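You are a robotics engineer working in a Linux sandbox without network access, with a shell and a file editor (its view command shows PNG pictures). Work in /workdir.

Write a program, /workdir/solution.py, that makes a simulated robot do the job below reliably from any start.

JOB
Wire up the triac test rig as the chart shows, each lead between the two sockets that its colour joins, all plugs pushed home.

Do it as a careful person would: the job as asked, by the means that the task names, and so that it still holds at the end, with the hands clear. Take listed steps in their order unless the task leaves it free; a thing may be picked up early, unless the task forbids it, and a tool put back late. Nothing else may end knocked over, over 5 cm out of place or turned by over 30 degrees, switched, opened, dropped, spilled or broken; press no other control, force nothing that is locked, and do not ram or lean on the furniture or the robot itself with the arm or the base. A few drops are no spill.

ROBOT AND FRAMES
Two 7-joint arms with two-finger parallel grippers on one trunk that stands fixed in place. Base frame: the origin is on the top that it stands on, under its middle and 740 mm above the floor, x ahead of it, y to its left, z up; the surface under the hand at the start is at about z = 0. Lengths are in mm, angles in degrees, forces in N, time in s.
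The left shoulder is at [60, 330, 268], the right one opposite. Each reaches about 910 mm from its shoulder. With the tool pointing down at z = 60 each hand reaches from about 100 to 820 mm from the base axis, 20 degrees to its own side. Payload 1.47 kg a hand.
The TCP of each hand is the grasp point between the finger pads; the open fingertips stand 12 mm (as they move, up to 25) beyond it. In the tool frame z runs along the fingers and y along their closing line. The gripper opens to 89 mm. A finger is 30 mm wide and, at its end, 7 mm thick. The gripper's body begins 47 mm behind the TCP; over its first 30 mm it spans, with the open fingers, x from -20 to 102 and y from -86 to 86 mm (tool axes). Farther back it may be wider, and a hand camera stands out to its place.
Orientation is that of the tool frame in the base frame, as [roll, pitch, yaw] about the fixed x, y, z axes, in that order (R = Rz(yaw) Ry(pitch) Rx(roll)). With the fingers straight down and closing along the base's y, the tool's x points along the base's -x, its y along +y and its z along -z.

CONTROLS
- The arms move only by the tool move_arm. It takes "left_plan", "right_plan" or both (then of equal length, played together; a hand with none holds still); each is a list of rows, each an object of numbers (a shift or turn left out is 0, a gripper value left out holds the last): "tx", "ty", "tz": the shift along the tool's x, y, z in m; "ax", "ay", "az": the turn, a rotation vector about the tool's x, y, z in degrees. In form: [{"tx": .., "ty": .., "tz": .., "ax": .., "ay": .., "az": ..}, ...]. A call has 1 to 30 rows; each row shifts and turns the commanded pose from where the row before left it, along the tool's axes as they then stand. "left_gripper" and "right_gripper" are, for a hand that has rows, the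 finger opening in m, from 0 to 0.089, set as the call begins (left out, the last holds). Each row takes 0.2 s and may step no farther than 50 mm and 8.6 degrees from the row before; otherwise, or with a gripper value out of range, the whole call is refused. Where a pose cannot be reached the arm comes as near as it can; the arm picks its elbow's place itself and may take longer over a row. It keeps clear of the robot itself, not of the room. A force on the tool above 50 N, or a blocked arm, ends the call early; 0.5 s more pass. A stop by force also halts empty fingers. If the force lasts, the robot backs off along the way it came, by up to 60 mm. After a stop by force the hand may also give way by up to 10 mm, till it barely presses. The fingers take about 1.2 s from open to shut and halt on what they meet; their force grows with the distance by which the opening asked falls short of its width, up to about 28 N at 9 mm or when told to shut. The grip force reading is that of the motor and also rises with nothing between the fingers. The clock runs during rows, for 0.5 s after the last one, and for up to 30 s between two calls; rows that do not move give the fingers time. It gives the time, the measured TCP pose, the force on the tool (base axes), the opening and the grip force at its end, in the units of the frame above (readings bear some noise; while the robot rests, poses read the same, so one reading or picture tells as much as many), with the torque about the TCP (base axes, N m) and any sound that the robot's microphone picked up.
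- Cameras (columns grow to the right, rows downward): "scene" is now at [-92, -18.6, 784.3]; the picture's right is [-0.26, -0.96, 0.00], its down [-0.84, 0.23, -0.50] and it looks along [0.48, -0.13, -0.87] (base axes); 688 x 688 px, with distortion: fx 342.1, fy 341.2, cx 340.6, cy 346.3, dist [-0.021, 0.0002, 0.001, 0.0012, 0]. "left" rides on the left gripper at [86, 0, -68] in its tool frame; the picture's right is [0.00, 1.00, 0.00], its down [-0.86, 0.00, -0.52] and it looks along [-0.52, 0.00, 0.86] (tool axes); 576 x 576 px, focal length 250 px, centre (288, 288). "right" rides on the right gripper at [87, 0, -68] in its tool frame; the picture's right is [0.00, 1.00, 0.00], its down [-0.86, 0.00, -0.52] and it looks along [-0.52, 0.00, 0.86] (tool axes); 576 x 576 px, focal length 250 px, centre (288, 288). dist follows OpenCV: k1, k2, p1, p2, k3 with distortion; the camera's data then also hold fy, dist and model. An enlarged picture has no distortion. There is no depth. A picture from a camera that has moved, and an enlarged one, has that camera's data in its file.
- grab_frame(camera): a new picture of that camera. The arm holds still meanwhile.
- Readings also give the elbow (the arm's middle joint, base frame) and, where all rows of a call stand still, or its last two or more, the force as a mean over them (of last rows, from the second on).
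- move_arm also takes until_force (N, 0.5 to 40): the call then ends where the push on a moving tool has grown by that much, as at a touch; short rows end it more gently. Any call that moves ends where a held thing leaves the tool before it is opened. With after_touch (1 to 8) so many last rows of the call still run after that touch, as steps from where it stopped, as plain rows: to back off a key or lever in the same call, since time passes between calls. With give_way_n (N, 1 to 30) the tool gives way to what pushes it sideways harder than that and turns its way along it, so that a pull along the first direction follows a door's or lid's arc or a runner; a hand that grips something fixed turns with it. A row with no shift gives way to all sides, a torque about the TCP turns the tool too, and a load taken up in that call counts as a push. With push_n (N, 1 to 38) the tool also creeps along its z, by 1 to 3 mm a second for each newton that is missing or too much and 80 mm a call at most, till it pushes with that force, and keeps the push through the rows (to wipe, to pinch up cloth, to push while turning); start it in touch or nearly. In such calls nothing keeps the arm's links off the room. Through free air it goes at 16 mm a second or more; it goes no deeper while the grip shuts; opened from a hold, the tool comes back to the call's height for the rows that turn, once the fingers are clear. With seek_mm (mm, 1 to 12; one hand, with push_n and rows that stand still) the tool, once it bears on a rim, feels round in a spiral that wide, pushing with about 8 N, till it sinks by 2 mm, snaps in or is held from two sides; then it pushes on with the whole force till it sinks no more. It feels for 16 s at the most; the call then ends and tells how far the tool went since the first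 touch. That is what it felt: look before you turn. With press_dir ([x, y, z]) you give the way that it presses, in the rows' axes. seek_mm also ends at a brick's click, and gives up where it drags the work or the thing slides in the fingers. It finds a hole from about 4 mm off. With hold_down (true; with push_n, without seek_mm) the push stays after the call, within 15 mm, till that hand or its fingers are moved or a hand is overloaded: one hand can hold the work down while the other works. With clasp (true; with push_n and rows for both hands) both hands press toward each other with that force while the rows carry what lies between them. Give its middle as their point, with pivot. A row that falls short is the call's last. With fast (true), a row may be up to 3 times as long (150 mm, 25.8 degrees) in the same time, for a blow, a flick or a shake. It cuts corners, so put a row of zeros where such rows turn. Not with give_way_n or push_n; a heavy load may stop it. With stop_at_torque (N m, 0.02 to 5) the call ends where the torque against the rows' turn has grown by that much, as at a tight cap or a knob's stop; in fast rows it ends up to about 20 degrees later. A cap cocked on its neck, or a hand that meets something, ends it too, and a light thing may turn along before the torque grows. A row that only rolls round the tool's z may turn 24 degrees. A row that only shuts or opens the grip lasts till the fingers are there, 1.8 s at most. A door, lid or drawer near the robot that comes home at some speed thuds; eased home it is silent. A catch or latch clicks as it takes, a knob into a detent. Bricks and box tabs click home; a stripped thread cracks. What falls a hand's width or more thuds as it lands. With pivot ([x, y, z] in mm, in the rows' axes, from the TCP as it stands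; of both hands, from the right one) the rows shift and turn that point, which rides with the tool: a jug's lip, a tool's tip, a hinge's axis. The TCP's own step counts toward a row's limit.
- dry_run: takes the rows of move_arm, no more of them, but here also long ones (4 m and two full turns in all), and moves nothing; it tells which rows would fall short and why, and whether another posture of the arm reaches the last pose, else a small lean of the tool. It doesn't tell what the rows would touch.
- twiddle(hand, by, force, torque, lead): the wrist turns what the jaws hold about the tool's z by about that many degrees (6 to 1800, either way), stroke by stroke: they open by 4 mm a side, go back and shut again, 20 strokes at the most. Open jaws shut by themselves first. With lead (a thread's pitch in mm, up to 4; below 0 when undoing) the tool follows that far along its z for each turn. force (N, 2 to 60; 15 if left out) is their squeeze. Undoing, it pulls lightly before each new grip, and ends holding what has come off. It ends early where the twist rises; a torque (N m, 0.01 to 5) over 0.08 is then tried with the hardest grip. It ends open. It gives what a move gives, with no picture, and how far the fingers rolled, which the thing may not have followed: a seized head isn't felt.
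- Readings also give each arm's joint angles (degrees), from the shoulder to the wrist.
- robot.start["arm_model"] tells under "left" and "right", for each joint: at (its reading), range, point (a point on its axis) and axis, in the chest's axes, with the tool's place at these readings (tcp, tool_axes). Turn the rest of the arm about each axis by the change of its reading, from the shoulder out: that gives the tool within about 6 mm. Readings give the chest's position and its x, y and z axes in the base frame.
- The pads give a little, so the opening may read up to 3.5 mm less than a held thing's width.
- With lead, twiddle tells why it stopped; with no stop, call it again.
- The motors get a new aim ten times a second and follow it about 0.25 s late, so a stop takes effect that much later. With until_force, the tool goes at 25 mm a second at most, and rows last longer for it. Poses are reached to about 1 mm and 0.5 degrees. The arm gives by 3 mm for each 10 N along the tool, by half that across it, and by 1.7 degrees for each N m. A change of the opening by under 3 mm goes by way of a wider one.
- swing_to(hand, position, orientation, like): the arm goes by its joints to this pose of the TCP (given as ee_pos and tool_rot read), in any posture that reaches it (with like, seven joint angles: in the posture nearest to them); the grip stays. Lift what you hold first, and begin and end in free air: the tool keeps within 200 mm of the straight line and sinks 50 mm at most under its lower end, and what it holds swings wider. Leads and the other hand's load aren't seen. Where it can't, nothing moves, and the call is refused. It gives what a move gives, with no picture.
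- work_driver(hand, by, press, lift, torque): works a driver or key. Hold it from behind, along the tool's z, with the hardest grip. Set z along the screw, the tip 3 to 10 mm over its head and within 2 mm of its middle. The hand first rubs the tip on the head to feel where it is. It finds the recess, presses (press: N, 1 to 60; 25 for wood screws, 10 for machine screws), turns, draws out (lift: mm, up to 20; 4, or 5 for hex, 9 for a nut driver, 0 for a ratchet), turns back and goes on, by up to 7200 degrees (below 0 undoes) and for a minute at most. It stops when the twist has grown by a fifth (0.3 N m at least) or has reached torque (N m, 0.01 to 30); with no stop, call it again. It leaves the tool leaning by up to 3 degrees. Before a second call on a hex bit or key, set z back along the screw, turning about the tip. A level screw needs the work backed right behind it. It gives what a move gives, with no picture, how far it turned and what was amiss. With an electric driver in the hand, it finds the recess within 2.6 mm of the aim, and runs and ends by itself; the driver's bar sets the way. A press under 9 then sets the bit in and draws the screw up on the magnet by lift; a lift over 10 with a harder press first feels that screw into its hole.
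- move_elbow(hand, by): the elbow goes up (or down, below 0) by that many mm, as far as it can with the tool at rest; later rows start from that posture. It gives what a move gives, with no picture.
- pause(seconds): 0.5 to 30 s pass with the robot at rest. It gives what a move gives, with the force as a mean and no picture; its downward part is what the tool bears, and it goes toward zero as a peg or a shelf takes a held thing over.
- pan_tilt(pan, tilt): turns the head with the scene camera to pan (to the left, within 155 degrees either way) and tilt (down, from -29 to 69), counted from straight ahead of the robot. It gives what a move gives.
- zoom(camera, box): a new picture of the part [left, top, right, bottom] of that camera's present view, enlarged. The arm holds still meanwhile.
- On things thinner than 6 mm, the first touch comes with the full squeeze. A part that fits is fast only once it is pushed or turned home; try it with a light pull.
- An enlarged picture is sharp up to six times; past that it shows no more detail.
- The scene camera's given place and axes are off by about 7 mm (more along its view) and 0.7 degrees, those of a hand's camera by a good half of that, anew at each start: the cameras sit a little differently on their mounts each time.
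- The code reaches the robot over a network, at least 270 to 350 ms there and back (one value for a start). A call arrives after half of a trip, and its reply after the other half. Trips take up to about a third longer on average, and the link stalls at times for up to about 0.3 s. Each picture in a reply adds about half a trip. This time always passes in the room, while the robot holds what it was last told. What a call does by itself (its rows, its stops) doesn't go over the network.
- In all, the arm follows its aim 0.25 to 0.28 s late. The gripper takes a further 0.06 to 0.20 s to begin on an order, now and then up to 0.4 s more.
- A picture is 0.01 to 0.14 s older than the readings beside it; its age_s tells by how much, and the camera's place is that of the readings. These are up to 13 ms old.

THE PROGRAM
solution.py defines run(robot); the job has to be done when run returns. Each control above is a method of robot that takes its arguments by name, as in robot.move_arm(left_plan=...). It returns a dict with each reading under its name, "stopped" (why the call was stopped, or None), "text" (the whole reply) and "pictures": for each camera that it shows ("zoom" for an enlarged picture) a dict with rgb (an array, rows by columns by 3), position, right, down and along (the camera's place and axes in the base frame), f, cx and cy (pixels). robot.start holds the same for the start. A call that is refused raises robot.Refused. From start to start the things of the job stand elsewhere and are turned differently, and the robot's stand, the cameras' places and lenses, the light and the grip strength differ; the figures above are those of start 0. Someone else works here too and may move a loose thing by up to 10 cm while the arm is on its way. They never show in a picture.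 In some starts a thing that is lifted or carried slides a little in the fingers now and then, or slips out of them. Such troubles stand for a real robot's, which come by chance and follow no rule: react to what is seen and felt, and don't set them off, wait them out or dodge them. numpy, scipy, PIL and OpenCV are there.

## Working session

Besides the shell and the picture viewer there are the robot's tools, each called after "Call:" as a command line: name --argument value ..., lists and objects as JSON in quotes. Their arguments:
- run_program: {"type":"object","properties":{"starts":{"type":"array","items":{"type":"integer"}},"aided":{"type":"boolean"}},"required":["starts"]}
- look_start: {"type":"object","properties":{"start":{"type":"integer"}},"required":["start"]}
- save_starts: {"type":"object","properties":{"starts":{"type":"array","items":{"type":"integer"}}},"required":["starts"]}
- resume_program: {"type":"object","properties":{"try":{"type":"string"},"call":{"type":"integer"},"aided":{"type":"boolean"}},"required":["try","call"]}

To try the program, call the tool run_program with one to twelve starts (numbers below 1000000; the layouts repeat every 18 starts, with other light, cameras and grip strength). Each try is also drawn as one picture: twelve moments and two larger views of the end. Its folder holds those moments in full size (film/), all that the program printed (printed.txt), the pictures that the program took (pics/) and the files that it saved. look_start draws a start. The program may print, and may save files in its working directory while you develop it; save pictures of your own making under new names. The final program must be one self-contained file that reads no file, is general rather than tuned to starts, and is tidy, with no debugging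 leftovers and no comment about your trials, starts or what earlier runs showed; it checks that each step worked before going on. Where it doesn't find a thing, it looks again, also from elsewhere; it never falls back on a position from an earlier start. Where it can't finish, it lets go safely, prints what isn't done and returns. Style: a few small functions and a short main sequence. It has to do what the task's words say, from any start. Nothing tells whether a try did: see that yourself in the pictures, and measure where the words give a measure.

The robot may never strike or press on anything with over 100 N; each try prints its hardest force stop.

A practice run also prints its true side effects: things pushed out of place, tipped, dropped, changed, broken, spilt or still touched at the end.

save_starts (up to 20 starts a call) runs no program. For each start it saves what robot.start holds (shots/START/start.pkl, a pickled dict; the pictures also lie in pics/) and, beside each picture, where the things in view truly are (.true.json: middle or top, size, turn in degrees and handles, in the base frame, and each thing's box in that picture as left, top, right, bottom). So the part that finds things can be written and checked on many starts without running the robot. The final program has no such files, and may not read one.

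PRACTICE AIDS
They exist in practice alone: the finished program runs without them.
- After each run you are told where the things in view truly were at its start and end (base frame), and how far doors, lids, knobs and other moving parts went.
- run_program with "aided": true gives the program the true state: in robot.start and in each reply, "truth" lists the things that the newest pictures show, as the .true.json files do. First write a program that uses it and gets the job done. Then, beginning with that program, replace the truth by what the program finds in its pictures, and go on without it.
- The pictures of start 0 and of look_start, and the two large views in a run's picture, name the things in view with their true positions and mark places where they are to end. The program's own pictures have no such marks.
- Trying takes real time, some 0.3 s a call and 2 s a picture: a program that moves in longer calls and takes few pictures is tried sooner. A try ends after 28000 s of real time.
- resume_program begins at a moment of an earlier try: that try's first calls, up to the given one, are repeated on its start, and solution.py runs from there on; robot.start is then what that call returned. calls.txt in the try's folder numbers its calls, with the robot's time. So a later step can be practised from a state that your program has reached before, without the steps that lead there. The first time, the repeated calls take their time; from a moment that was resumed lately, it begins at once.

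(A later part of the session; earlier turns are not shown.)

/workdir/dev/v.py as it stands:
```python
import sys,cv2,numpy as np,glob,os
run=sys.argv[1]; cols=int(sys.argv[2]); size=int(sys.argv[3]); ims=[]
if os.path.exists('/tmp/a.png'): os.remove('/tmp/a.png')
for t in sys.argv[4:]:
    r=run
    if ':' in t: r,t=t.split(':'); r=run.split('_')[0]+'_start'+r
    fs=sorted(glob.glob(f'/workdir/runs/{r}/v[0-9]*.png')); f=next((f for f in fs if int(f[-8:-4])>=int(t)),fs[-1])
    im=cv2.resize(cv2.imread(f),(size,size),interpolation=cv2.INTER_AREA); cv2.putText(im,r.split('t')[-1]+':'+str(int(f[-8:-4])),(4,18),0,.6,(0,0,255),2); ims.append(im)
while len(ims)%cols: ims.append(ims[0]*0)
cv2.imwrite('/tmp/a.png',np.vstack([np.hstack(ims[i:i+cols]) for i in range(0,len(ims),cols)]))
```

```bash
cd /workdir; cat src/c_view.py src/d_cell.py
```

```text
# ---------------------------------------------------------------- pictures

# Hues are log(red / green) and log(blue / green), with the rig's panel taken as white.
HUES = {"red": (0.96, 0.01), "yellow": (0.21, -1.24), "green": (-0.82, -0.51), "blue": (-0.45, 0.64),
        "purple": (0.54, 0.86)}
BLACK_HUE, TABLE_HUE = np.array([-0.02, 0.06]), np.array([-0.15, 0.15])
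COLOURS = [*HUES, "black"]


class View:
    """A picture with its camera; fix is the camera's error, as a shift and a turn in its own axes."""

    def __init__(self, picture, fix=np.zeros(6), on_hand=True, white=1.0):
        self.picture, self.on_hand, self.white = picture, on_hand, white
        self.f, self.middle = picture["f"], np.array([picture["cx"], picture["cy"]]) - 0.5
        self.correct(fix)

    def correct(self, fix):
        axes = np.array([self.picture[k] for k in ("right", "down", "along")], float).T
        self.at, self.axes = self.picture["position"] + axes @ fix[:3], axes @ spin(np.radians(fix[3:]))

    def slopes(self, points):
        d = (points - self.at) @ self.axes
        return d[..., :2] / np.maximum(d[..., 2:], 1.0)

    def sees(self, points):
        """Whether the points are in the picture and clear of the hand's own fingers."""
        slopes = self.slopes(points)
        pixels = slopes * self.f + self.middle
        inside = ((pixels > 1) & (pixels < self.picture["rgb"].shape[0] - 2)).all(-1)
        return inside & (slopes[..., 1] < 0.06) if self.on_hand else inside

    def sample(self, image, points):
        """The image's values at points given as rows by columns by 3."""
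        pixels = (self.slopes(points) * self.f + self.middle).astype(np.float32)
        return cv2.remap(image, pixels, None, cv2.INTER_LINEAR, borderMode=cv2.BORDER_REPLICATE)

    def colours(self, points):
        return self.sample(self.picture["rgb"], points).astype(np.float32)

    @cached_property
    def likeness(self):
        """How much each pixel looks like each lead's colour and like the table, from 0 to 1."""
        rgb = cv2.GaussianBlur(self.picture["rgb"].astype(np.float32), (0, 0), 0.9) / self.white + 0.01
        hue = np.log(rgb[..., ::2] / rgb[..., 1:2])
        maps = {"table": ramp(np.linalg.norm(hue - TABLE_HUE, axis=-1), 0.14, 0.07)}
        tint = hue - TABLE_HUE / 2
        strength = np.linalg.norm(tint, axis=-1)
        for colour, pure in HUES.items():
            pure = pure - TABLE_HUE / 2
            along = tint @ unit(pure)
            maps[colour] = ramp(along / length(pure), 0.25, 0.65) * ramp(along / (strength + 1e-6), 0.82, 0.92)
        bright = rgb.max(-1)
        around = cv2.morphologyEx(bright, cv2.MORPH_CLOSE, np.ones((int(40 * self.f / self.at[2]) | 1,) * 2, np.uint8))
        bluish = np.maximum((hue - BLACK_HUE) @ unit(TABLE_HUE - BLACK_HUE), 0)
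        maps["black"] = ramp(bright / around + 1.6 * bluish, 0.7, 0.52) * ramp(strength, 0.33, 0.23)
        maps["table"] *= 1 - maps["black"]
        return {name: image.astype(np.float32) for name, image in maps.items()}

    def like(self, name, points):
        return self.sample(self.likeness[name], points) * self.sees(points)


def ramp(value, zero, one):
    return np.clip((value - zero) / (one - zero), 0, 1)


def sheet(middle, up, left, half, pitch):
    """Points over a flat patch, laid out like a picture of it."""
    rows, columns = (np.arange(h, -h, -pitch) for h in half)
    return middle + rows[:, None, None] * up + columns[None, :, None] * left


def disc(diameter):
    n = int(diameter) | 1
    return cv2.getStructuringElement(cv2.MORPH_ELLIPSE, (n, n))


def round_marks(view, points, diameter):
    """The middles of the round dark or coloured marks on a pale flat patch."""
    pitch = length(points[0, 1] - points[0, 0])
    size = diameter / pitch
    grey = cv2.GaussianBlur(view.colours(points).min(-1), (0, 0), 0.6 / pitch)
    paper = cv2.morphologyEx(grey, cv2.MORPH_CLOSE, np.ones((int(size * 1.7) | 1,) * 2, np.uint8))
    ink = ndimage.binary_fill_holes(grey < 0.62 * paper) if diameter < 20 else grey < 0.62 * paper
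    ink = cv2.morphologyEx((ink & view.sees(points)).astype(np.uint8), cv2.MORPH_OPEN, disc(size * 0.6))
    _, _, stats, middles = cv2.connectedComponentsWithStats(ink)
    good = (np.abs(np.log(stats[:, 2:4] / size)) < 0.35).all(1)
    down, across = points[1, 0] - points[0, 0], points[0, 1] - points[0, 0]
    return points[0, 0] + middles[good, 1:] * down + middles[good, :1] * across


def two_rows(marks, up, left, pitch):
    """The twelve marks that stand like the sockets, the back row first and from the left; or None."""
    terms = np.array([(1, row, column) for row in (0, 1) for column in range(6)], float)
    best, least = None, 0.08 * pitch
    for first, last in product(marks, marks):
        step = (last - first) / 5
        if not (0.8 < length(step) / pitch < 1.25 and -step @ left > 0.7 * length(step)):
            continue
        back = np.cross(np.cross(up, left), step)
        chosen = terms @ [first, -1.95 * back, step]
        for _ in range(2):
            found = marks[np.linalg.norm(chosen[:, None] - marks, axis=-1).argmin(1)]
            chosen = terms @ np.linalg.lstsq(terms, found, rcond=None)[0]
        miss = np.linalg.norm(chosen - found, axis=1).max()
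        if miss < least and 1.6 < length(found[6] - found[0]) / length(step) < 2.3:
            best, least = found, miss
    return best


# ---------------------------------------------------------------- the work place

PANEL = 48.0
SOCKETS = np.array([(u, v, 0.0) for u in (35, -40) for v in (95, 57, 19, -19, -57, -95)])
CHART_LEAN, CHART_ROWS = 30.0, np.repeat([163.5, 88.5], 6)
CELL = 2.0
FLOOR = sheet(np.array([370.0, -130, 2]), X, Y, (350, 640), CELL)


class Cell:
    """The robot and all that it has learnt about its work place."""

    def __init__(self, robot):
        self.robot, self.reply = robot, robot.start
        self.arms = self.left, self.right = Arm(self, "left"), Arm(self, "right")
        self.head = robot.start["pictures"]["scene"]
        self.wall, self.rig, self.chart = -1e3, None, None
        self.landmark = None  # the head's first view of the rig, and the rig's pose as that view has it
        self.drift = Pose(np.zeros(3), np.eye(3))  # how the rig has moved since, in its own axes
        self.wiring = {}   # colour: its two sockets, the left one first
        self.plugged = {}  # socket: the pose, on the rig, of the plug in it
        self.latched = 0   # how many plugs were heard to snap in and not to pop out again
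        self.hints = {colour: [] for colour in COLOURS}
        self.covered = np.ones(FLOOR.shape[:2], bool)
        self.chance, self.setbacks = np.random.default_rng(0), 0

    def call(self, name, **arguments):
        try:
            self.reply = {**self.reply, **getattr(self.robot, name)(**arguments)}
        except self.robot.Refused as why:
            raise Setback(f"{name} was refused: {why}") from why
        heard = "".join(line for line in self.reply["text"].splitlines() if "heard" in line)
        self.latched += heard.count("snap") - heard.count("pop")
        return self.reply

    def play(self, plans, **options):
        """Run each arm's rows and tell whether they ran to their end; a stop that was not asked for is a setback."""
        for k in range(0, max(map(len, plans.values())), 30):
            part = {f"{arm.side}_plan": rows[k:k + 30] for arm, rows in plans.items()}
            stopped = self.call("move_arm", **part, **options)["stopped"]
            if stopped and not options:
                raise Setback(stopped)
            if stopped:
                return False
        return True

    def move(self, ways, step=36.0, **options):
        """Move the tools together along straight lines, easing into the last poses."""
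        paths = in_step([[arm.pose] + way for arm, way in ways.items()], step)
        ends = in_step([path[-2:] for path in paths], step / 2.5, 4)
        return self.play({arm: rows_along(path[:-2] + end) + [{}] for arm, path, end in zip(ways, paths, ends)}, **options)

    def make_room(self, ways, opening=OPEN):
        """Tell whether the tools can go these ways together, and move the elbows if that is what it takes."""
        chains, beside = {}, [REST["right" if next(iter(ways)) is self.left else "left"]] if len(ways) > 1 else None
        for arm, path in zip(ways, in_step([[arm.pose] + way for arm, way in ways.items()], 25)):
            found = arm.track(path, opening, beside)
            if not found:
                return False
            chains[arm], beside = found
        return all(arm.swing_to(q) for arm in ways for q in chains[arm])

    def zoom(self, camera, view, size, spot, half):
        ring = spot + half * np.array([turn(Z, angle) @ X for angle in range(0, 360, 30)])
        pixels = np.clip(view.slopes(ring) * view.f + view.middle, 0, size)
        reach = max(np.ptp(pixels, axis=0).max() / 2, size / 12)
        middle = np.clip((pixels.min(0) + pixels.max(0)) / 2, reach, size - reach)
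        box = np.rint(np.r_[middle - reach, middle + reach]).astype(int).tolist()
        return self.call("zoom", camera=camera, box=box)["pictures"]["zoom"]

    def head_view(self, spot, half):
        return View(self.zoom("scene", View(self.head), len(self.head["rgb"]), spot, half), on_hand=False)

    def whim(self):
        """A random cost that grows with a lead's setbacks, so that a try that failed is not simply repeated."""
        return self.chance.normal(0, 10 * min(self.setbacks, 3))

    def nearer_first(self, spot):
        return self.arms[::1 if spot[1] > min(self.rig.at[1] - 30, -200) else -1]

    def slack_side(self, colour):
        """Where a lead's slack is to fall, clear of the other sockets: 1 for the rig's back, -1 for its front."""
        return 1 if (SOCKETS[self.wiring[colour], 0] > 0).all() else -1

    def on_rig(self, points):
        return self.rig.at + np.asarray(points, float) @ self.rig.axes.T

    def empty(self, colour):
        return [number for number in self.wiring[colour] if number not in self.plugged]

    def obstacles(self):
        big = np.full(3, 2000.0)
        boxes = [Box(at, np.eye(3), big) for at in (-2000 * Z, (self.wall - 2000) * Y, 2720 * X)] + POLE
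        if self.rig:
            parts = [((0, 0, -24), (106, 121, 24)), ((90, 0, 0), (16, 121, 13)), ((-82, -38, 0), (14, 24, 13))]
            parts += [(SOCKETS[number], half) for number in self.plugged for half in ((7, 7, 28), (3, 3, 36))]
            boxes += [Box(self.on_rig(at), self.rig.axes, np.array(half)) for at, half in parts]
        return boxes + [self.chart] * bool(self.chart)


def rest(cell):
    for arm in cell.arms:
        arm.rest()


def find_wall(view):
    """Where the table ends at the wall on the right: the sharpest step from bluish to pale."""
    points = sheet(np.array([350.0, -600, 0]), X, Y, (250, 230), 2.0)
    colours = view.colours(points) + 4
    blueness = np.ma.array(np.log(colours[..., 2] / colours[..., 0]), mask=~view.sees(points))
    steps = np.ma.convolve(np.ma.median(blueness, 0), np.repeat([-1.0, 1.0], 8), "same")
    return points[0, 10 + steps[10:-10].argmax(), 1]


def see_sockets(view, middle, half, pitch):
    return two_rows(round_marks(view, sheet(middle, X, Y, half, pitch), 17.5), X, Y, 38.0)


def rows_pose(marks):
    """The middle of twelve marks, and level axes with y along their rows."""
    left = SOCKETS[:, 1] @ marks
    return Pose(marks.mean(0), turn(Z, np.degrees(np.arctan2(-left[0], left[1]))))


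def panel_white(cell, view):
    return np.median(view.colours(sheet(cell.rig.at, X, Y, (60, 100), 4)), (0, 1))


def calibrate(sightings, rig, rig_known):
    """Fit a camera's error, and the rig's pose unless it is known, to (view, sockets seen) pairs."""
    seen = [view.slopes(sockets) for view, sockets in sightings]

    def moved(p):
        return Pose(rig.at + np.r_[p[6:8], 0], rig.axes @ turn(Z, p[8]))

    def misses(p):
        at, axes = moved(p)
        for view, _ in sightings:
            view.correct(p[:6])
        rays = [(view.slopes(at + SOCKETS @ axes.T) - s).ravel() / 0.001 for (view, _), s in zip(sightings, seen)]
        return np.concatenate(rays + [p[:6] / [5, 5, 12, 0.6, 0.6, 0.6], p[6:] / (0.001 if rig_known else 50)])

    fit = least_squares(misses, np.zeros(9))
    misses(fit.x)
    return fit.x[:6], moved(fit.x)


def read_chart(cell, view, dots):
    """Note where the chart stands and which two sockets each colour joins on it."""
    rays = dots - view.at
    dots = view.at + rays * ((CHART_ROWS - view.at[2]) / rays[:, 2])[:, None]
    at, axes = rows_pose(dots)
    axes = axes @ turn(Y, CHART_LEAN)
    cell.chart = Box(at + axes @ [40, -62.5, 8], axes, np.array([45, 218, 162]))
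    patch = sheet(np.zeros(3), axes[:, 2], axes[:, 1], (7, 7), 1.0)
    rgb = np.array([np.median(view.colours(dot + patch), (0, 1)) for dot in dots]) / panel_white(cell, view) + 0.01
    hues = np.log(rgb[:, ::2] / rgb[:, 1:2])
    wanted = np.repeat([*HUES.values(), BLACK_HUE], 2, axis=0)
    _, sockets = linear_sum_assignment(np.linalg.norm(wanted[:, None] - hues, axis=-1) ** 2)
    for colour, pair in zip(COLOURS, sockets.reshape(6, 2).tolist()):
        cell.wiring[colour] = sorted(pair, key=lambda number: -SOCKETS[number, 1])


def find_rig_and_chart(cell):
    """Find both with the head's camera; where that fails, turn the head and look again."""
    up = turn(Y, CHART_LEAN) @ Z
    for pan, tilt in product((-15, -30, 0), (58, 48)):
        view = cell.head_view(np.array([520.0, -100, 80]), 430)
        sockets = see_sockets(view, np.array([380.0, -160, PANEL]), (220, 340), 1.0)
        dots = two_rows(round_marks(view, sheet(np.array([590.0, -100, 125]), up, Y, (260, 420), 1.5), 24), up, Y, 45)
        if sockets is not None and dots is not None:
            cell.rig = compose(rows_pose(sockets), Pose(-SOCKETS.mean(0), np.eye(3)))
            cell.landmark, cell.drift = (view, cell.rig), Pose(np.zeros(3), np.eye(3))
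            return read_chart(cell, view, dots)
        cell.call("pan_tilt", pan=pan, tilt=tilt)
        cell.head = cell.call("grab_frame", camera="scene")["pictures"]["scene"]
    raise Setback("the rig and its chart are not to be seen")


def panel_print(view, rig, margin, pitch):
    """The dark marks on the rig's panel and a margin round it, as seen from straight above."""
    grey = np.log(view.colours(sheet(rig.at, *rig.axes.T[:2], (100 + margin, 118 + margin), pitch)).max(-1) + 20)
    fine, coarse = (cv2.GaussianBlur(grey, (0, 0), blur / pitch) for blur in (1.5, 12))
    return fine - coarse


def track_rig(cell):
    """Match the panel against the head's first view of it and update the rig's pose; tells whether it has moved."""
    view, (first, start) = cell.head_view(cell.rig.at, 260), cell.landmark
    rig = before = compose(start, cell.drift)
    for pitch, margin, angles in ((2.0, 120, range(-30, 31, 3)), (0.5, 5, np.arange(-2, 2.1, 0.5))):
        poses = [Pose(rig.at, rig.axes @ turn(Z, angle)) for angle in angles]
        marks = panel_print(first, start, 0, pitch)
        scores = np.array([cv2.matchTemplate(panel_print(view, pose, margin, pitch), marks, cv2.TM_CCOEFF_NORMED)
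                           for pose in poses])
        k, row, column = np.unravel_index(scores.argmax(), scores.shape)
        rig = shifted(poses[k], poses[k].axes @ [margin - row * pitch, margin - column * pitch, 0])
    step = compose(inverse(before), rig)
    if scores.max() < 0.35 or max(length(compose(step, Pose(at, np.eye(3))).at - at) for at in SOCKETS) < 2:
        return False
    cell.rig, cell.drift = compose(cell.rig, step), compose(cell.drift, step)
    return True


def adjust_camera(cell, arm):
    """See the sockets from several sides: that tells the camera's error and, the first time, the rig's exact pose."""
    sightings, spot = [], cell.rig.at
    arm.other.rest()
    for poses in (looking(spot, 330, tilt=20), looking(spot, 190), looking(spot, 280, tilt=-22),
                  looking(spot, 280, (90, 60, 30, 0), (35, 25))):
        with suppress(Setback):
            arm.reach(poses)
            view = arm.snap(spot, 130)
            sockets = see_sockets(view, spot, (110, 150), 0.5)
            sightings += [(view, sockets)] * (sockets is not None)
    if len(sightings) < 2:
        raise Setback(f"the {arm.side} camera does not see the sockets")
    arm.camera_fix, cell.rig = calibrate(sightings, cell.rig, rig_known=arm is cell.right)
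    arm.white = panel_white(cell, sightings[0][0])
```

```bash
cd /workdir; cat src/e_plug.py src/f_look.py; cat dev/log.py dev/x4.py dev/build.sh dev/sum.sh
```

```text
# ---------------------------------------------------------------- plugs

# A plug's pose: the middle of its body, x along the pin, y and z square to its sides.
SHOULDER_X = 14.0
# Body, relief and the start of the cable as rounded boxes: middle, half sizes, rounding.
PLUG_PARTS = [(0.3 * X, np.array([11.5, 4, 4]), 2.0), (-14 * X, 1.5 * X, 3.1), (-19 * X, 2 * X, 2.3),
              (-24 * X, 3 * X, 1.7)]
CROSS = 28 * np.array([X, -X, Y, -Y])
PITCH = 1.5
Fit = namedtuple("Fit", "pose spread cost")


def plug_pose(at, heading, dip=0):
    return Pose(np.array(at, float), turn(Z, heading) @ turn(Y, dip))


def plug_template(heading):
    """Weights that answer to a plug's body with its cable behind it and nothing in front or beside it."""
    along, across = np.moveaxis((sheet(np.zeros(3), X, Y, (33, 33), PITCH) @ turn(Z, heading))[..., :2], -1, 0)
    across = np.abs(across)
    zones = [(1.0, (np.abs(along) < 13) & (across < 5)),
             (0.25, (np.abs(along + 21) < 6) & (across < 2.2)),
             (-0.4, (np.abs(along) < 14) & (np.abs(across - 12) < 2.5)),
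             (-0.4, (np.abs(along - 22) < 4) & (across < 6)),
             (-0.3, (np.abs(along + 24) < 4) & (np.abs(across - 8) < 2.5))]
    return sum(weight * zone / zone.sum() for weight, zone in zones).astype(np.float32)


TEMPLATES = {heading: plug_template(heading) for heading in range(-180, 180, 12)}


def plug_spots(view, colour, plane, half, within=180, least=0.72):
    """Poses in the xy plane of a frame, turned from its x by within at most, where the view may show a plug."""
    points = sheet(plane.at, *plane.axes.T[:2], (half, half), PITCH)
    image = view.like(colour, points).astype(np.float32)
    headings = [heading for heading in TEMPLATES if abs(heading) <= within]
    scores = np.array([cv2.filter2D(image, -1, TEMPLATES[h], borderType=cv2.BORDER_CONSTANT) for h in headings])
    best = scores.max(0)
    peaks = np.argwhere((best > least) & (best == ndimage.maximum_filter(best, 11)))
    peaks = sorted(peaks.tolist(), key=lambda peak: -best[tuple(peak)])[:8]
    return [Pose(points[r, c], plane.axes @ turn(Z, headings[scores[:, r, c].argmax()])) for r, c in peaks]


def outside(plug, origin, rays):
    """How far each ray passes from the plug; below zero it hits it."""
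    d = rays @ plug.axes
    j, k = [1, 2, 0], [2, 0, 1]
    width = np.hypot(d[:, j], d[:, k]) + 1e-9
    nearest = 1e3
    for middle, half, rounding in PLUG_PARTS:
        o = (origin - plug.at) @ plug.axes - middle
        miss = np.abs(o[j] * d[:, k] - o[k] * d[:, j]) - half[j] * np.abs(d[:, k]) - half[k] * np.abs(d[:, j])
        nearest = np.minimum(nearest, (miss / width).max(1) - rounding)
    return nearest


class Outline:
    """What some views show of one colour round a place, to be matched by a plug's outline."""

    def __init__(self, views, colour, plug, margin=8):
        self.sights, self.areas = [], []
        for view in views:
            ray = unit(plug.at - view.at)
            side = unit(np.cross(ray, view.axes[:, 1]))
            points = sheet(plug.at, side, np.cross(ray, side), (36, 36), 0.8)
            rays = unit(points - view.at)
            gap = outside(plug, view.at, rays.reshape(-1, 3)).reshape(points.shape[:2])
            hidden = np.max([view.like(other, points) for other in HUES if other != colour], 0) > 0.5
            used = view.sees(points) & (gap < margin) & ~(hidden & (plug.axes[2, 0] > -0.7))
            self.sights.append((view.at, rays[used], view.like(colour, points)[used]))
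            self.areas.append(0.85 * (gap < 0).sum())

    def fit(self, plug, free, soft=0.4):
        """Adjust what free names: x, y and z of the place, and the plug's roll, dip and heading."""
        chosen = np.array([name in free for name in "xyzrdh"] + [soft < 1])

        def posed(values):
            p = np.zeros(7)
            p[chosen] = values
            return Pose(plug.at + p[:3], plug.axes @ spin(np.radians(p[3:6] * [8, 3, 3]))), 0.5 + p[6] / 3

        def misses(values):
            pose, spread = posed(values)
            return np.concatenate([expit((spread - outside(pose, origin, rays)) / soft) - seen
                                   for origin, rays, seen in self.sights] + [[(spread - 0.5) * 3]])

        result = least_squares(misses, np.zeros(chosen.sum()), max_nfev=12, ftol=2e-3)
        return Fit(*posed(result.x), 2 * result.cost)

    def match(self, fit):
        """For each view: the colour's share inside the outline less its share just outside."""
        shares = []
        for (origin, rays, seen), area in zip(self.sights, self.areas):
            gap = outside(fit.pose, origin, rays) - fit.spread
            inner, rim = gap < -0.7, (gap > 1) & (gap < 4)
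            shares.append(seen[inner].sum() / max(inner.sum(), area, 1) - seen[rim].sum() / max(rim.sum(), 1))
        return shares


def rough_plug(views, colour, plug, depths, free):
    """A plug's pose, roughly, from where the first view shows it and how far along that ray the second one puts it."""
    ray = unit(plug.at - views[0].at)
    inner = sheet(plug.at, *plug.axes.T[:2], (13, 5), 2.0)
    depth = max(depths, key=lambda depth: views[1].like(colour, inner + depth * ray).mean() - abs(depth) / 500)
    plug = shifted(plug, depth * ray)
    return Outline(views, colour, plug).fit(plug, free, 1.0).pose


def looks_wired(views, colour, plug):
    """Whether a thin cable of the plug's colour leaves its tail."""
    tail = sheet(plug.at - 25 * plug.axes[:, 0], *plug.axes.T[:2], (5, 8), 1.0)
    return any(view.like(colour, tail).max(1).mean() > 0.4 for view in views)


# ---------------------------------------------------------------- looking for plugs that lie about

Lying = namedtuple("Lying", "pose clear crowding exposure")
SIGHT = 190.0


def stations(cell):
    """Places to look at that together cover the table within reach."""
    x, y, _ = cell.rig.at
    side = max(cell.wall + 130, y - 260)
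    places = [(280, side), (480, side), (180, cell.wall + 150), (x - 160, y), (260, y + 250), (260, 240),
              (460, y + 260), (x, y), (480, 240), (140, 100), (x + 150, y), (330, 380)]
    return [np.array([*place, 0.0]) for place in places]


def note_floor(cell, views):
    """Keep where the views show bare table."""
    seen = np.any([view.sees(FLOOR) for view in views], 0)
    cell.covered[seen] = np.all([view.like("table", FLOOR) < 0.4 for view in views], 0)[seen]


def bareness(view, plug):
    """How much bare table the view shows round what may be a plug."""
    return view.like("table", sheet(plug.at, *plug.axes.T[:2], (30, 24), 3)).mean()


def glance(cell, spot):
    """Look down at a place with the nearer hand and note what may be plugs there. Gives the arm and its view."""
    for arm in cell.nearer_first(spot):
        with suppress(Setback):
            arm.other.rest()
            arm.reach(looking(spot, 330))
            view = arm.snap(spot, SIGHT)
            note_floor(cell, [view])
            for colour in filter(cell.empty, COLOURS):
                spots = plug_spots(view, colour, plug_pose([*spot[:2], 6], 0), SIGHT + 60)
                hints = [(bareness(view, plug) * looks_wired([view], colour, plug), plug) for plug in spots]
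                hints += [hint for hint in cell.hints[colour] if not view.sees(hint[1].at + CROSS).all()]
                cell.hints[colour] = sorted(hints, key=lambda hint: -hint[0])
            return arm, view
    raise Setback("no hand can look there")


def exposure(view, colour, plug):
    """How many leads' worth of the colour shows in one piece with this plug, before it runs under something."""
    pieces, _ = ndimage.label(view.like(colour, sheet(plug.at, X, Y, (200, 200), 1.0)) > 0.25, np.ones((3, 3)))
    return (pieces == pieces[200, 200]).sum() / 2000


def settle(colour, views, plug):
    """The pose of a lying plug that fits the views near a guess, taken as flat unless it clearly is not; or None."""
    outline = Outline(views, colour, plug)
    fit = outline.fit(plug, "xyzdh")
    at, axes = fit.pose
    flat = outline.fit(plug_pose([*at[:2], 6 + PANEL * (at[2] > PANEL - 10)], heading_of(axes[:, 0])), "xyh")
    sunk = at[2] - 10 * abs(axes[2, 0]) < 4.5
    fit = flat if sunk or flat.cost < fit.cost + 7 * len(views) else fit
    return fit.pose if min(outline.match(fit)) > 0.72 and looks_wired(views, colour, fit.pose) else None


def lying(cell, colour, views, hint):
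    """What lies where a plug was hinted at: a plug that is clear to see, one in a heap of its lead, or None."""
    clear = settle(colour, views, rough_plug(views, colour, hint, range(0, -95, -3), "xyzh"))
    at, axes = pose = clear or hint
    beside = sheet(at, *axes.T[:2], (14, 18), 1.0)[:, np.r_[:8, 29:36]]
    crowding = np.mean(np.min([np.max([view.like(c, beside) for c in COLOURS], 0) for view in views], 0))
    shown = max(exposure(view, colour, pose) for view in views)
    heap = crowding > 0.1 and 0.7 < shown < 1.4 and bareness(views[0], pose) > 0.35
    return Lying(pose, bool(clear), crowding, min(shown, 1)) if (clear or heap) and gaps(at, cell.obstacles()) > 0 else None


def inspect(cell, colour, spot):
    """The loose plugs of a colour near a place, measured from two sides."""
    arm, first = glance(cell, spot)
    hints = [plug for _, plug in cell.hints[colour] if first.sees(plug.at + CROSS).all()]
    if not hints:
        return []
    at, axes = min(hints, key=lambda plug: length(plug.at - spot))
    away = -np.sign(axes[:, 1] @ (at - cell.rig.at))
    arm.reach(orbited(shifted(arm.pose, (at - spot) * [1, 1, 0]), at, axis, angle * away)
              for axis in axes.T[:2] for angle in (22, -22, 14, -14))
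    views = [first, arm.snap(at, SIGHT - 40)]
    note_floor(cell, views)
    found = [lying(cell, colour, views, hint) for hint in hints if views[1].sees(hint.at + CROSS).all()]
    found = sorted(filter(None, found), key=lambda plug: not plug.clear)
    return [plug for k, plug in enumerate(found) if all(length(plug.pose.at - seen.pose.at) > 9 for seen in found[:k])]


def search(cell, colour):
    """The loose plugs of a colour, find by find: from where they were last seen, then from everywhere."""
    tried = []
    while True:
        likely = [plug.at * [1, 1, 0] for merit, plug in cell.hints[colour] if merit > 0.3]
        doubtful = [plug.at * [1, 1, 0] for _, plug in cell.hints[colour]]
        places = [at for at in likely + stations(cell) + doubtful if all(length(at - old) > 70 for old in tried)]
        if not places:
            return
        tried.append(places[0])
        with suppress(Setback):
            yield inspect(cell, colour, places[0])


# ======== dev logging
import pickle, time, traceback, sys, io
np.set_printoptions(precision=1, suppress=True, linewidth=170)
_LOG = []; _N = [0]; _CELL = [None]
def log(*a):
    c = _CELL[0]
    line = '[%d %.0f] ' % (_N[0], c.reply['time_s'] if c else 0) + ' '.join(str(x) for x in a)
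    with open('log.txt', 'a') as f: f.write(line + '\n')
_init = Cell.__init__
def _i(self, robot): _init(self, robot); _CELL[0] = self
Cell.__init__ = _i
_call = Cell.call
CAP = 2600
class Cap(BaseException): pass
_CTX = ['']
def _c(self, name, **kw):
    if self.reply['time_s'] > CAP: raise Cap('time cap')
    try: r = _call(self, name, **kw)
    except Setback as e:
        log('REFUSED', name, str(e)[:200]); raise
    finally: _N[0] += 1
    extra = [l for l in r['text'].split('\n') if 'heard' in l or 'first touch' in l or 'short' in l]
    if r['stopped'] or extra:
        who = sys._getframe(1)
        while who.f_code.co_name in ('play', 'move', 'press', '_pl', 'take_posture', 'swing_to', '<genexpr>', 'swing', 'reach'): who = who.f_back
        log('    @' + who.f_code.co_name, name[:5], {k: v for k, v in kw.items() if 'plan' not in k and k not in ('press_dir','like','orientation','position')}, str(r['stopped'])[11:50], [e[:230].replace('the left tool went since the first ','').replace('the right tool went since the first ','') for e in extra],
            *[(a.side[0], a.pose.at.round(), a.read('wrist_force')) for a in self.arms if r['stopped'] and a.side + '_plan' in kw])
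    return r
Cell.call = _c
def _state(name):
    c = _CELL[0]
    d = {k: getattr(c, k) for k in ('wall', 'wiring', 'latched')}
    d['plugged'] = {n: tuple(p) for n, p in c.plugged.items()}
    d['rig'], d['chart'], d['covered'] = tuple(c.rig), tuple(c.chart), np.packbits(c.covered)
    d['arms'] = {a.side: (a.camera_fix, a.white) for a in (c.left, c.right)}
    d['reply'] = {k: v for k, v in c.reply.items() if k not in ('pictures', 'arm_model')}
    pickle.dump(d, open('state_%04d_%s.pkl' % (_N[0], name), 'wb'))
_snap = Arm.snap
def _s(self, spot, half):
    v = _snap(self, spot, half); v.tag = '%04d' % _N[0]
    cv2.imwrite('v%s.png' % v.tag, v.picture['rgb'][..., ::-1])
    pickle.dump(({k: x for k, x in v.picture.items() if k != 'rgb'}, self.camera_fix, self.white, spot, _CELL[0].reply.get('truth')), open('v%s.pkl' % v.tag, 'wb'))
    return v
Arm.snap = _s
def _truth(colour, at):
    best = None
    for t in _CELL[0].reply.get('truth') or []:
        if t['name'] == colour + ' plug' and length(np.array(t['centre']) - at) < 15: best = t
    return best
def _wrap(name, before=None, after=None):
    f = globals()[name]
    def g(*a, **k):
        if before: before(*a, **k)
        t = time.process_time(); r = f(*a, **k)
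        if after: after(r, time.process_time() - t, *a, **k)
        return r
    globals()[name] = g
def _ps(p): return None if p is None else '%s h%.0f' % (p.at.round(), np.degrees(np.arctan2(*(p.axes[:, 0] if abs(p.axes[2, 0]) < .7 else p.axes[:, 2])[1::-1])) % 360)
def _err(colour, p):
    t = _truth(colour, p.at)
    return 'no truth' if t is None else 'err %s tilt %.0f/%s yaw %.0f/%.0f' % ((p.at + 4 * p.axes[:, 0] - t['centre']) @ p.axes, np.degrees(np.arccos(min(1, -p.axes[2, 0]))), t['tilt'], heading_of(p.axes[:, 1]) % 90, t['yaw'] % 90)
def _settled(r, dt, cell, colour, views, p):
    if r is None: return log('  settle none', colour, _ps(p), [v.tag for v in views])
    log('  plug' if r.clear else '  heap', colour, _ps(r.pose), 'crowd %.2f exp %.2f' % (r.crowding, r.exposure), [v.tag for v in views], _err(colour, r.pose))
AIDED = lambda: 'truth' in _CELL[0].reply
def _inhand(arm, colour, tag):
    if AIDED(): arm.snap(arm.plug.at, 45)
    log('  INHAND', tag, arm.side, _err(colour, arm.plug), 'open', arm.read('opening'), arm.read('gripper_force'), 'F', arm.read('wrist_force'))
_hv = Cell.head_view; _TAG = ['x']
def _h(c, spot, half):
    v = _hv(c, spot, half); cv2.imwrite('h%04d_%s.png' % (_N[0], _TAG[0]), v.picture['rgb'][..., ::-1]); _TAG[0] = 'x'; return v
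Cell.head_view = _h
def _head(c, tag): _TAG[0] = tag; c.head_view(c.rig.at + 30 * Z, 220)
_COL = [None]
_wrap('lying', after=_settled)
_wrap('survey', after=lambda r, dt, c: (log('survey rig', c.rig.at, 'wall', c.wall, 'chart', c.chart.at, c.left.camera_fix, c.right.camera_fix, {k: [(round(float(h[0]), 2), *h[1].at[:2].round().tolist()) for h in v] for k, v in c.hints.items()}), _state('survey')))
_wrap('wire_lead', before=lambda c, colour: (log('LEAD', colour, sorted(c.plugged)), _COL.__setitem__(0, colour)))
_wrap('glance', before=lambda c, spot: log('  glance', spot))
_wrap('track_rig', after=lambda r, dt, c: r and log('RIGMOVED', c.drift.at, '%.1f' % heading_of(c.drift.axes[:, 0])))
_wrap('approach', after=lambda r, dt, arm, picks: picks and log('  PICK %.1fs' % dt, arm.side, len(picks), r and (_ps(r.plug), 'toolz', r.hold.axes[:, 2].round(2).tolist(), 'shift %.0f open %.0f' % ((r.hold.at + 25.5 * r.hold.axes[:, 2])[0], r.opening), 'q', arm.joints.round())))
_wrap('shove', before=lambda c, p: log(' MEND shove', len(p)))
_tk = take
def take(arm, colour, pick):
    try: _tk(arm, colour, pick)
    finally: p, s = _SH[-1]; log('  gripped', arm.read('opening'), arm.read('gripper_force'), 'F', arm.read('wrist_force'), 'match', np.round(s, 2).tolist(), 'moved', p.at - pick.plug.at, _err(colour, p))
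_om = Outline.match; _SH = [None]
def _omm(o, fit): _SH[0] = r = _om(o, fit); _SH.append((fit.pose, r)); return r
Outline.match = _omm
_fh = fit_hanging
def fit_hanging(views, colour, plug, rolls=(0,)):
    try: return _fh(views, colour, plug, rolls)
    finally: p, s = _SH[-1]; log('  hanging', _ps(p), np.round(s, 2).tolist(), [v.tag for v in views], _err(colour, p))
_wrap('catch', before=lambda c, arm, colour: log(' CATCH', arm.side), after=lambda r, dt, c, arm, colour: log('  caught pushed %.1f' % (arm.hold.at - UPRIGHT.at)[2], arm.read('opening')))
_wrap('plan_catch', after=lambda r, dt, c, arm, plug, angles: log('  plan %.1fs' % dt, r[0], _ps(r[1]), 'awk %.0f' % awkwardness(arm, r[1])))
_wrap('hand_over', before=lambda c, arm: log(' HANDOVER', arm.side))
_wrap('plug_in', before=lambda c, colour: (log(' PLUGIN'), _TAG.__setitem__(0, 'spread')))
_BOW = [0]
_wrap('lowering', before=lambda c, s, b: _BOW.__setitem__(0, b))
_wrap('plan_lowering', after=lambda r, dt, c, colour: log('  seats %.1fs' % dt, 'bow', _BOW[0], [_ps(p) for p in r[0]]))
_mr = Cell.make_room
def _m(c, ways, opening=OPEN):
    q0 = [(a.joints, a.pose.at) for a in c.arms]; r = _mr(c, ways, opening)
    for a, (q, at) in zip(c.arms, q0):
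        if length(a.joints - q) > 3: log('   swivel', a.side, (a.joints - q).round(), a.pose.at - at)
    return r
Cell.make_room = _m
_press = Arm.press; _SEAT = [None]
def _pr(self, rows, force, **o):
    b = self.plug.at - _SEAT[0].at if self.hold and _SEAT[0] else None; at = self.pose.at
    _press(self, rows, force, **o); log('    press', force, 'from', b, 'by', self.pose.at - at, 'F', self.read('wrist_force'))
Arm.press = _pr
_wrap('push_home', before=lambda c, arm, seat: (_SEAT.__setitem__(0, seat), arm is c.left and _head(c, 'over'), _inhand(arm, _COL[0], 'over')), after=lambda r, dt, c, arm, seat: log('  PUSH', r, arm.plug.at - seat.at, 'F', arm.read('wrist_force'), 'open', arm.read('opening')))
_wrap('draw_out', before=lambda c, arms: (log('  DRAWOUT'), _head(c, 'fail'), [a.snap(a.plug.at + 10 * -Z, 60) for a in arms]))
_wrap('unplug', before=lambda c, colour: log(' MEND', colour))
_wrap('press_again', before=lambda c, arm, n: log(' MEND press', n), after=lambda r, dt, *a: log('  there', r))
_wrap('pull_up', before=lambda arm: (log('  PULLUP', arm.side), arm.hold and arm.snap(arm.plug.at + 10 * -Z, 50), _head(arm.cell, 'pull')))
_td = touch_down
def touch_down(arm, seat, aside):
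    h = arm.hold.at; _td(arm, seat, aside); log('    touch', aside, 'pin out by %.1f' % (h - arm.hold.at)[0])
_wrap('wire_lead', after=lambda r, dt, c, colour: (log(' DONE', colour, c.latched, len(c.plugged)), _state('lead')))
_pre = presence; _PR = []
def presence(views, colour, spot):
    r = _pre(views, colour, spot); t = _truth(colour, spot + 10 * Z); _PR.append('%s %.2f|%s' % (colour[:3], r, t and round(t['centre'][2] - 58, 1))); return r
_wrap('put_aside', before=lambda c: log(' PUTASIDE'))
_wrap('check_plugs', before=lambda c: (_TAG.__setitem__(0, 'check'), _PR.clear()), after=lambda r, dt, c: log('CHECK', len(c.plugged), *_PR))
_print = print
def print(*a):
    e = sys.exc_info()[1]
    log('PRINT', *a, '' if e is None or isinstance(e, Setback) else 'Error ' + traceback.format_exc()[-700:]); (_print(*a) if a[0].startswith(('Not', 'All', 'Giv')) else None)
_run = run
def run(robot):
    try: _run(robot)
    except BaseException:
        log('CAP' if sys.exc_info()[0] is Cap else traceback.format_exc()[-1500:]); _print(traceback.format_exc()[-40:])

# ======== dev: shove and pop tests
CAP = 1150
def _plugs(c, colour): return [(t['centre'], t['yaw']) for t in c.reply.get('truth') or [] if t['name'] == colour + ' plug']
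def _run(robot):
    global lead_order
    c = Cell(robot); survey(c)
    if round(robot.start['left_ee_pos'][0] * 10) in SHOVERS:
        for colour, drop in (('blue', 0), ('blue', 1), ('green', 1), ('black', 1)):
            _COL[0] = colour
            try:
                if drop:
                    pick_up(c, colour); arm = next(a for a in c.arms if a.hold); hoist(c, arm); let_go(c, [arm], WIDE)
                rest(c); found = next(filter(None, search(c, colour)))
                log('BEFORE', colour, _plugs(c, colour), [min([round(k) for k, _ in grasps(c, p)], default=None) for p in found])
                shove(c, found); rest(c); found = next(filter(None, search(c, colour)))
                log('AFTER', colour, _plugs(c, colour), [min([round(k) for k, _ in grasps(c, p)], default=None) for p in found])
            except (Setback, StopIteration) as e: log('PRINT', repr(e)); put_aside(c)
        return
    lead_order = lambda c: ['yellow']
    wire_lead(c, 'yellow'); k = round(robot.start['left_ee_pos'][0] * 10) == POPPERS[0]; arm = c.arms[k]
    if grip_standing(c, arm, c.wiring['yellow'][k]): pull_up(arm); arm.move(shifted(arm.pose, 25 * Z))
    withdraw(c, arm); _head(c, 'pop'); check_plugs(c); wire_all(c); check_plugs(c); rest(c)
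SHOVERS, POPPERS = [3881, 4622] , [4989, 3888]
#!/bin/bash
# build.sh [extra dev files]
cd /workdir && cat src/*.py "$@" > solution.py && python -c "import ast;ast.parse(open('solution.py').read())" && wc -l solution.py
#!/bin/bash
# sum.sh run [starts]: setbacks and odd sounds
r=$1; shift; for d in $(ls -d /workdir/runs/${r}_start* | sort -V); do k=${d##*start}; if [ $# -gt 0 ] && [[ ! " $* " =~ " $k " ]]; then continue; fi; echo "== $k"; grep -E "LEAD|PRINT|pop|thud|PUSH False|Error|CAP|'until_force': (6|20)|REFUSED|MEND|MISSING|RIGMOVED|DRAWOUT|PUTASIDE|@rise" $d/log.txt | sed -E "s/ +/ /g; s/move_ //; s/PRINT The [a-z]+ lead: //; s/LEAD ([a-z]+) .*/\U\1/; s/REFUSED swing_to.*/refused/; s/^\[([0-9]+) [0-9]+\]/\1/; s/@rise.*/@rise/; /CHECK/{s/ [0-9]+:-?[0-9.]+\([^)]*\)//g; s/\([^)]*\)//g; s/CHECK [0-9.]+s//}; s/(@[a-z_]+) .*heard: ([a-z]+).*/\1 \2/" | cut -c1-80 | awk '{n=$1; $1=""; if ($0==p) c++; else {if (c) printf " x%d", c+1; c=0; printf "%s%s%s", (NR>1?"; ":""), n, $0}; p=$0} END {if (c) printf " x%d", c+1; print ""}'; done
```

```bash
cd /workdir; for s in 2 9 3 11; do echo == $s; grep -E "BEFORE|AFTER|PRINT" runs/035_start$s/log.txt | cut -c1-260; ls runs/035_start$s | head -80 | tr '\n' ' '; done
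```

```text
== 2
[54 91] BEFORE blue [([314.0, 167.0, 6.0], -110.0), ([301.0, 131.0, 6.0], -110.0)] [0, 1]
[68 118] AFTER blue [([314.0, 167.0, 6.0], -110.0), ([301.0, 130.0, 6.0], -110.0)] [0, 1]
[93 178] BEFORE blue [([401.0, 99.0, 9.0], -15.0), ([358.0, 96.0, 9.0], 28.0)] [0, 0]
[107 218] AFTER blue [([402.0, 100.0, 10.0], -11.0), ([354.0, 94.0, 9.0], 35.0)] [0, 0]
[132 280] BEFORE green [([296.0, 67.0, 18.0], 51.0), ([292.0, 15.0, 57.0], 121.0)] [1]
[146 310] AFTER green [([295.0, 71.0, 17.0], 50.0), ([291.0, 17.0, 56.0], 115.0)] [0, 1]
[171 370] BEFORE black [([306.0, 113.0, 8.0], 160.0), ([212.0, 63.0, 8.0], 172.0)] [0, 6]
[185 407] AFTER black [([305.0, 113.0, 7.0], 160.0), ([208.0, 63.0, 8.0], 173.0)] [0, 8]
calls.txt film film.png h0004_x.png h0046_x.png h0070_x.png h0109_x.png h0148_x.png log.txt pics printed.txt solution.py state_0046_survey.pkl v0008.pkl v0008.png v0011.pkl v0011.png v0014.pkl v0014.png v0017.pkl v0017.png v0021.pkl v0021.png v0025.pkl v0025.png v0029.pkl v0029.png v0033.pkl v0033.png v0036.pkl v0036.png v0039.pkl v0039.png v0042.pkl v0042.png v0045.pkl v0045.png v0051.pkl v0051.png v0054.pkl v0054.png v0065.pkl v0065.png v0068.pkl v0068.png v0073.pkl v0073.png v0076.pkl v0076.png v0081.pkl v0081.png v0090.pkl v0090.png v0093.pkl v0093.png v0104.pkl v0104.png v0107.pkl v0107.png v0112.pkl v0112.png v0115.pkl v0115.png v0120.pkl v0120.png v0129.pkl v0129.png v0132.pkl v0132.png v0143.pkl v0143.png v0146.pkl v0146.png v0151.pkl v0151.png v0154.pkl v0154.png v0159.pkl v0159.png v0168.pkl == 9
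[57 83] BEFORE blue [([97.0, -35.0, 6.0], -69.0), ([111.0, -70.0, 6.0], -69.0)] [0]
[71 109] AFTER blue [([97.0, -35.0, 6.0], -69.0), ([111.0, -72.0, 6.0], -68.0)] [0]
[116 218] BEFORE blue [([247.0, -3.0, 11.0], 43.0), ([220.0, -37.0, 10.0], 76.0)] [4]
[130 246] AFTER blue [([247.0, -3.0, 11.0], 41.0), ([218.0, -41.0, 10.0], 81.0)] [0, 8]
[155 305] BEFORE green [([333.0, -1.0, 8.0], 4.0), ([364.0, -2.0, 6.0], -5.0)] [4, 0]
[169 333] AFTER green [([332.0, -1.0, 8.0], 5.0), ([368.0, -3.0, 6.0], -4.0)] [0, 0]
[194 395] BEFORE black [([308.0, 61.0, 6.0], 9.0), ([278.0, 78.0, 10.0], 59.0)] [17]
[208 431] AFTER black [([324.0, 67.0, 8.0], -7.0), ([319.0, 91.0, 27.0], 34.0)] [3]
calls.txt film film.png h0004_x.png h0049_x.png h0073_x.png h0132_x.png h0171_x.png log.txt pics printed.txt solution.py state_0049_survey.pkl v0017.pkl v0017.png v0020.pkl v0020.png v0023.pkl v0023.png v0026.pkl v0026.png v0029.pkl v0029.png v0032.pkl v0032.png v0036.pkl v0036.png v0039.pkl v0039.png v0042.pkl v0042.png v0045.pkl v0045.png v0048.pkl v0048.png v0054.pkl v0054.png v0057.pkl v0057.png v0068.pkl v0068.png v0071.pkl v0071.png v0076.pkl v0076.png v0079.pkl v0079.png v0083.pkl v0083.png v0087.pkl v0087.png v0091.pkl v0091.png v0095.pkl v0095.png v0098.pkl v0098.png v0104.pkl v0104.png v0113.pkl v0113.png v0116.pkl v0116.png v0127.pkl v0127.png v0130.pkl v0130.png v0135.pkl v0135.png v0138.pkl v0138.png v0143.pkl v0143.png v0152.pkl v0152.png v0155.pkl v0155.png v0166.pkl v0166.png v0169.pkl == 3
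[178 390] PRINT The yellow lead: the plug is not seen to hang still. 
[192 411] PRINT The yellow lead: the plug is not seen to hang still. 
[206 433] PRINT The yellow lead: the plug is not seen to hang still. 
[220 455] PRINT The yellow lead: the plug is not seen to hang still. 
[234 477] PRINT The yellow lead: the plug is not seen to hang still. 
[271 545] PRINT The yellow lead: the plug is not seen to hang still. 
[285 573] PRINT The yellow lead: the plug is not seen to hang still. 
[363 768] PRINT The yellow lead: the plug is not between the fingers. 
[383 807] PRINT The yellow lead: the plug is not between the fingers. 
[402 843] PRINT The yellow lead: the plug is not between the fingers. 
[421 880] PRINT The yellow lead: the plug is not between the fingers. 
[441 918] PRINT The yellow lead: the plug is not between the fingers. 
[461 955] PRINT The yellow lead: the plug is not between the fingers. 
[491 1009] PRINT The yellow lead: the plug is not between the fingers. 
[527 1129] PRINT The yellow lead: no plug is seen hanging. 
[537 1144] PRINT The yellow lead: no plug is seen hanging. 
calls.txt film film.png h0004_x.png h0042_x.png h0044_x.png h0102_spread.png h0104_over.png h0133_pull.png h0140_pop.png h0143_check.png h0157_fail.png h0162_pull.png h0297_x.png h0504_x.png log.txt pics printed.txt solution.py state_0042_survey.pkl state_0126_lead.pkl state_0295_lead.pkl state_0502_lead.pkl v0007.pkl v0007.png v0010.pkl v0010.png v0013.pkl v0013.png v0016.pkl v0016.png v0019.pkl v0019.png v0022.pkl v0022.png v0025.pkl v0025.png v0029.pkl v0029.png v0032.pkl v0032.png v0035.pkl v0035.png v0038.pkl v0038.png v0041.pkl v0041.png v0047.pkl v0047.png v0050.pkl v0050.png v0055.pkl v0055.png v0064.pkl v0064.png v0067.pkl v0067.png v0070.pkl v0070.png v0073.pkl v0073.png v0076.pkl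 v0076.png v0085.pkl v0085.png v0088.pkl v0088.png v0091.pkl v0091.png v0094.pkl v0094.png v0097.pkl v0097.png v0106.pkl v0106.png v0114.pkl v0114.png v0146.pkl v0146.png v0150.pkl == 11
[68 146] PRINT The yellow lead: no plug is seen hanging. 
[78 166] PRINT The yellow lead: no plug is seen hanging. 
[88 188] PRINT The yellow lead: no plug is seen hanging. 
[98 209] PRINT The yellow lead: no plug is seen hanging. 
[108 231] PRINT The yellow lead: no plug is seen hanging. 
[118 253] PRINT The yellow lead: no plug is seen hanging. 
[128 273] PRINT The yellow lead: no plug is seen hanging. 
calls.txt film film.png h0004_x.png h0042_x.png h0044_x.png log.txt pics printed.txt solution.py state_0042_survey.pkl state_0137_lead.pkl v0007.pkl v0007.png v0010.pkl v0010.png v0013.pkl v0013.png v0016.pkl v0016.png v0019.pkl v0019.png v0022.pkl v0022.png v0025.pkl v0025.png v0029.pkl v0029.png v0032.pkl v0032.png v0035.pkl v0035.png v0038.pkl v0038.png v0041.pkl v0041.png v0047.pkl v0047.png v0050.pkl v0050.png v0056.pkl v0056.png v0065.pkl v0065.png v0068.pkl v0068.png v0075.pkl v0075.png v0078.pkl v0078.png v0085.pkl v0085.png v0088.pkl v0088.png v0095.pkl v0095.png v0098.pkl v0098.png v0105.pkl v0105.png v0108.pkl v0108.png v0115.pkl v0115.png v0118.pkl v0118.png v0125.pkl v0125.png v0128.pkl v0128.png 
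```

```bash
cd /workdir; cut -c1-250 runs/035_start11/log.txt | head -60; python dev/v.py 035_start11 4 400 47 50 56 65 68 75 78 85
```

```text
[16 28]   glance [ 182.8 -106.5    0. ]
[19 32]   glance [260.  143.5   0. ]
[22 37]   glance [260. 240.   0.]
[38 69]   glance [ 280. -360.    0.]
[42 73] survey rig [ 342.8 -106.5   48. ] wall -490.0 chart [633.7 -23.6 112.9] [-2.9 -0.4 -0.   0.4 -0.3 -0.1] [ 0.9  5.3  3.6  0.3  0.3 -0.1] {'red': [(0.77, 179.0, -183.0), (0.76, 167.0, -219.0), (0.52, 167.0, -218.0)], 'yellow': [(0.76, 192.0, -3
[42 73] LEAD yellow []
[44 80]   glance [ 192.5 -327.5    0. ]
[50 90]   plug yellow [ 194. -327.    6.] h153 crowd 0.00 exp 0.34 ['0047', '0050'] err [0.6 0.6 0. ] tilt 90/90 yaw 63/63
[50 90]   plug yellow [ 211. -291.    6.] h156 crowd 0.08 exp 0.69 ['0047', '0050'] err [-0.   0.4  0. ] tilt 90/90 yaw 66/66
[54 102]   PICK 0.3s right 34 ('[ 194. -327.    6.] h153', 'toolz', [0.42, 0.0, -0.91], 'shift 0 open 26', 'q', array([-53., -35.,  40., 161.,  24.,  76.,  -8.]))
[59 109]   gripped 11.9 28.0 F [-1.1  0.7  0.7] match [0.95] moved [1.2 0.8 0. ] err [-1.   1.1  0. ] tilt 90/89 yaw 63/62
[59 109]  CATCH left
[68 146] PRINT The yellow lead: no plug is seen hanging. 
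[69 148]  CATCH left
[78 166] PRINT The yellow lead: no plug is seen hanging. 
[79 168]  CATCH left
[88 188] PRINT The yellow lead: no plug is seen hanging. 
[89 190]  CATCH left
[98 209] PRINT The yellow lead: no plug is seen hanging. 
[99 211]  CATCH left
[108 231] PRINT The yellow lead: no plug is seen hanging. 
[109 233]  CATCH left
[118 253] PRINT The yellow lead: no plug is seen hanging. 
[119 255]  CATCH left
[128 273] PRINT The yellow lead: no plug is seen hanging. 
[129 275]  PUTASIDE
[137 329]  DONE yellow 0 0
[137 329] Traceback (most recent call last):
  File "solution.py", line 1727, in run
    try: _run(robot)
         ~~~~^^^^^^^
  File "solution.py", line 1751, in _run
    if grip_standing(c, arm, c.wiring['yellow'][k]): pull_up(arm); arm.move(shifted(arm.pose, 25 * Z))
       ~~~~~~~~~~~~~^^^^^^^^^^^^^^^^^^^^^^^^^^^^^^^
  File "solution.py", line 1424, in grip_standing
    plug = compose(cell.rig, cell.plugged[number])
                             ~~~~~~~~~~~~^^^^^^^^
KeyError: 2
```

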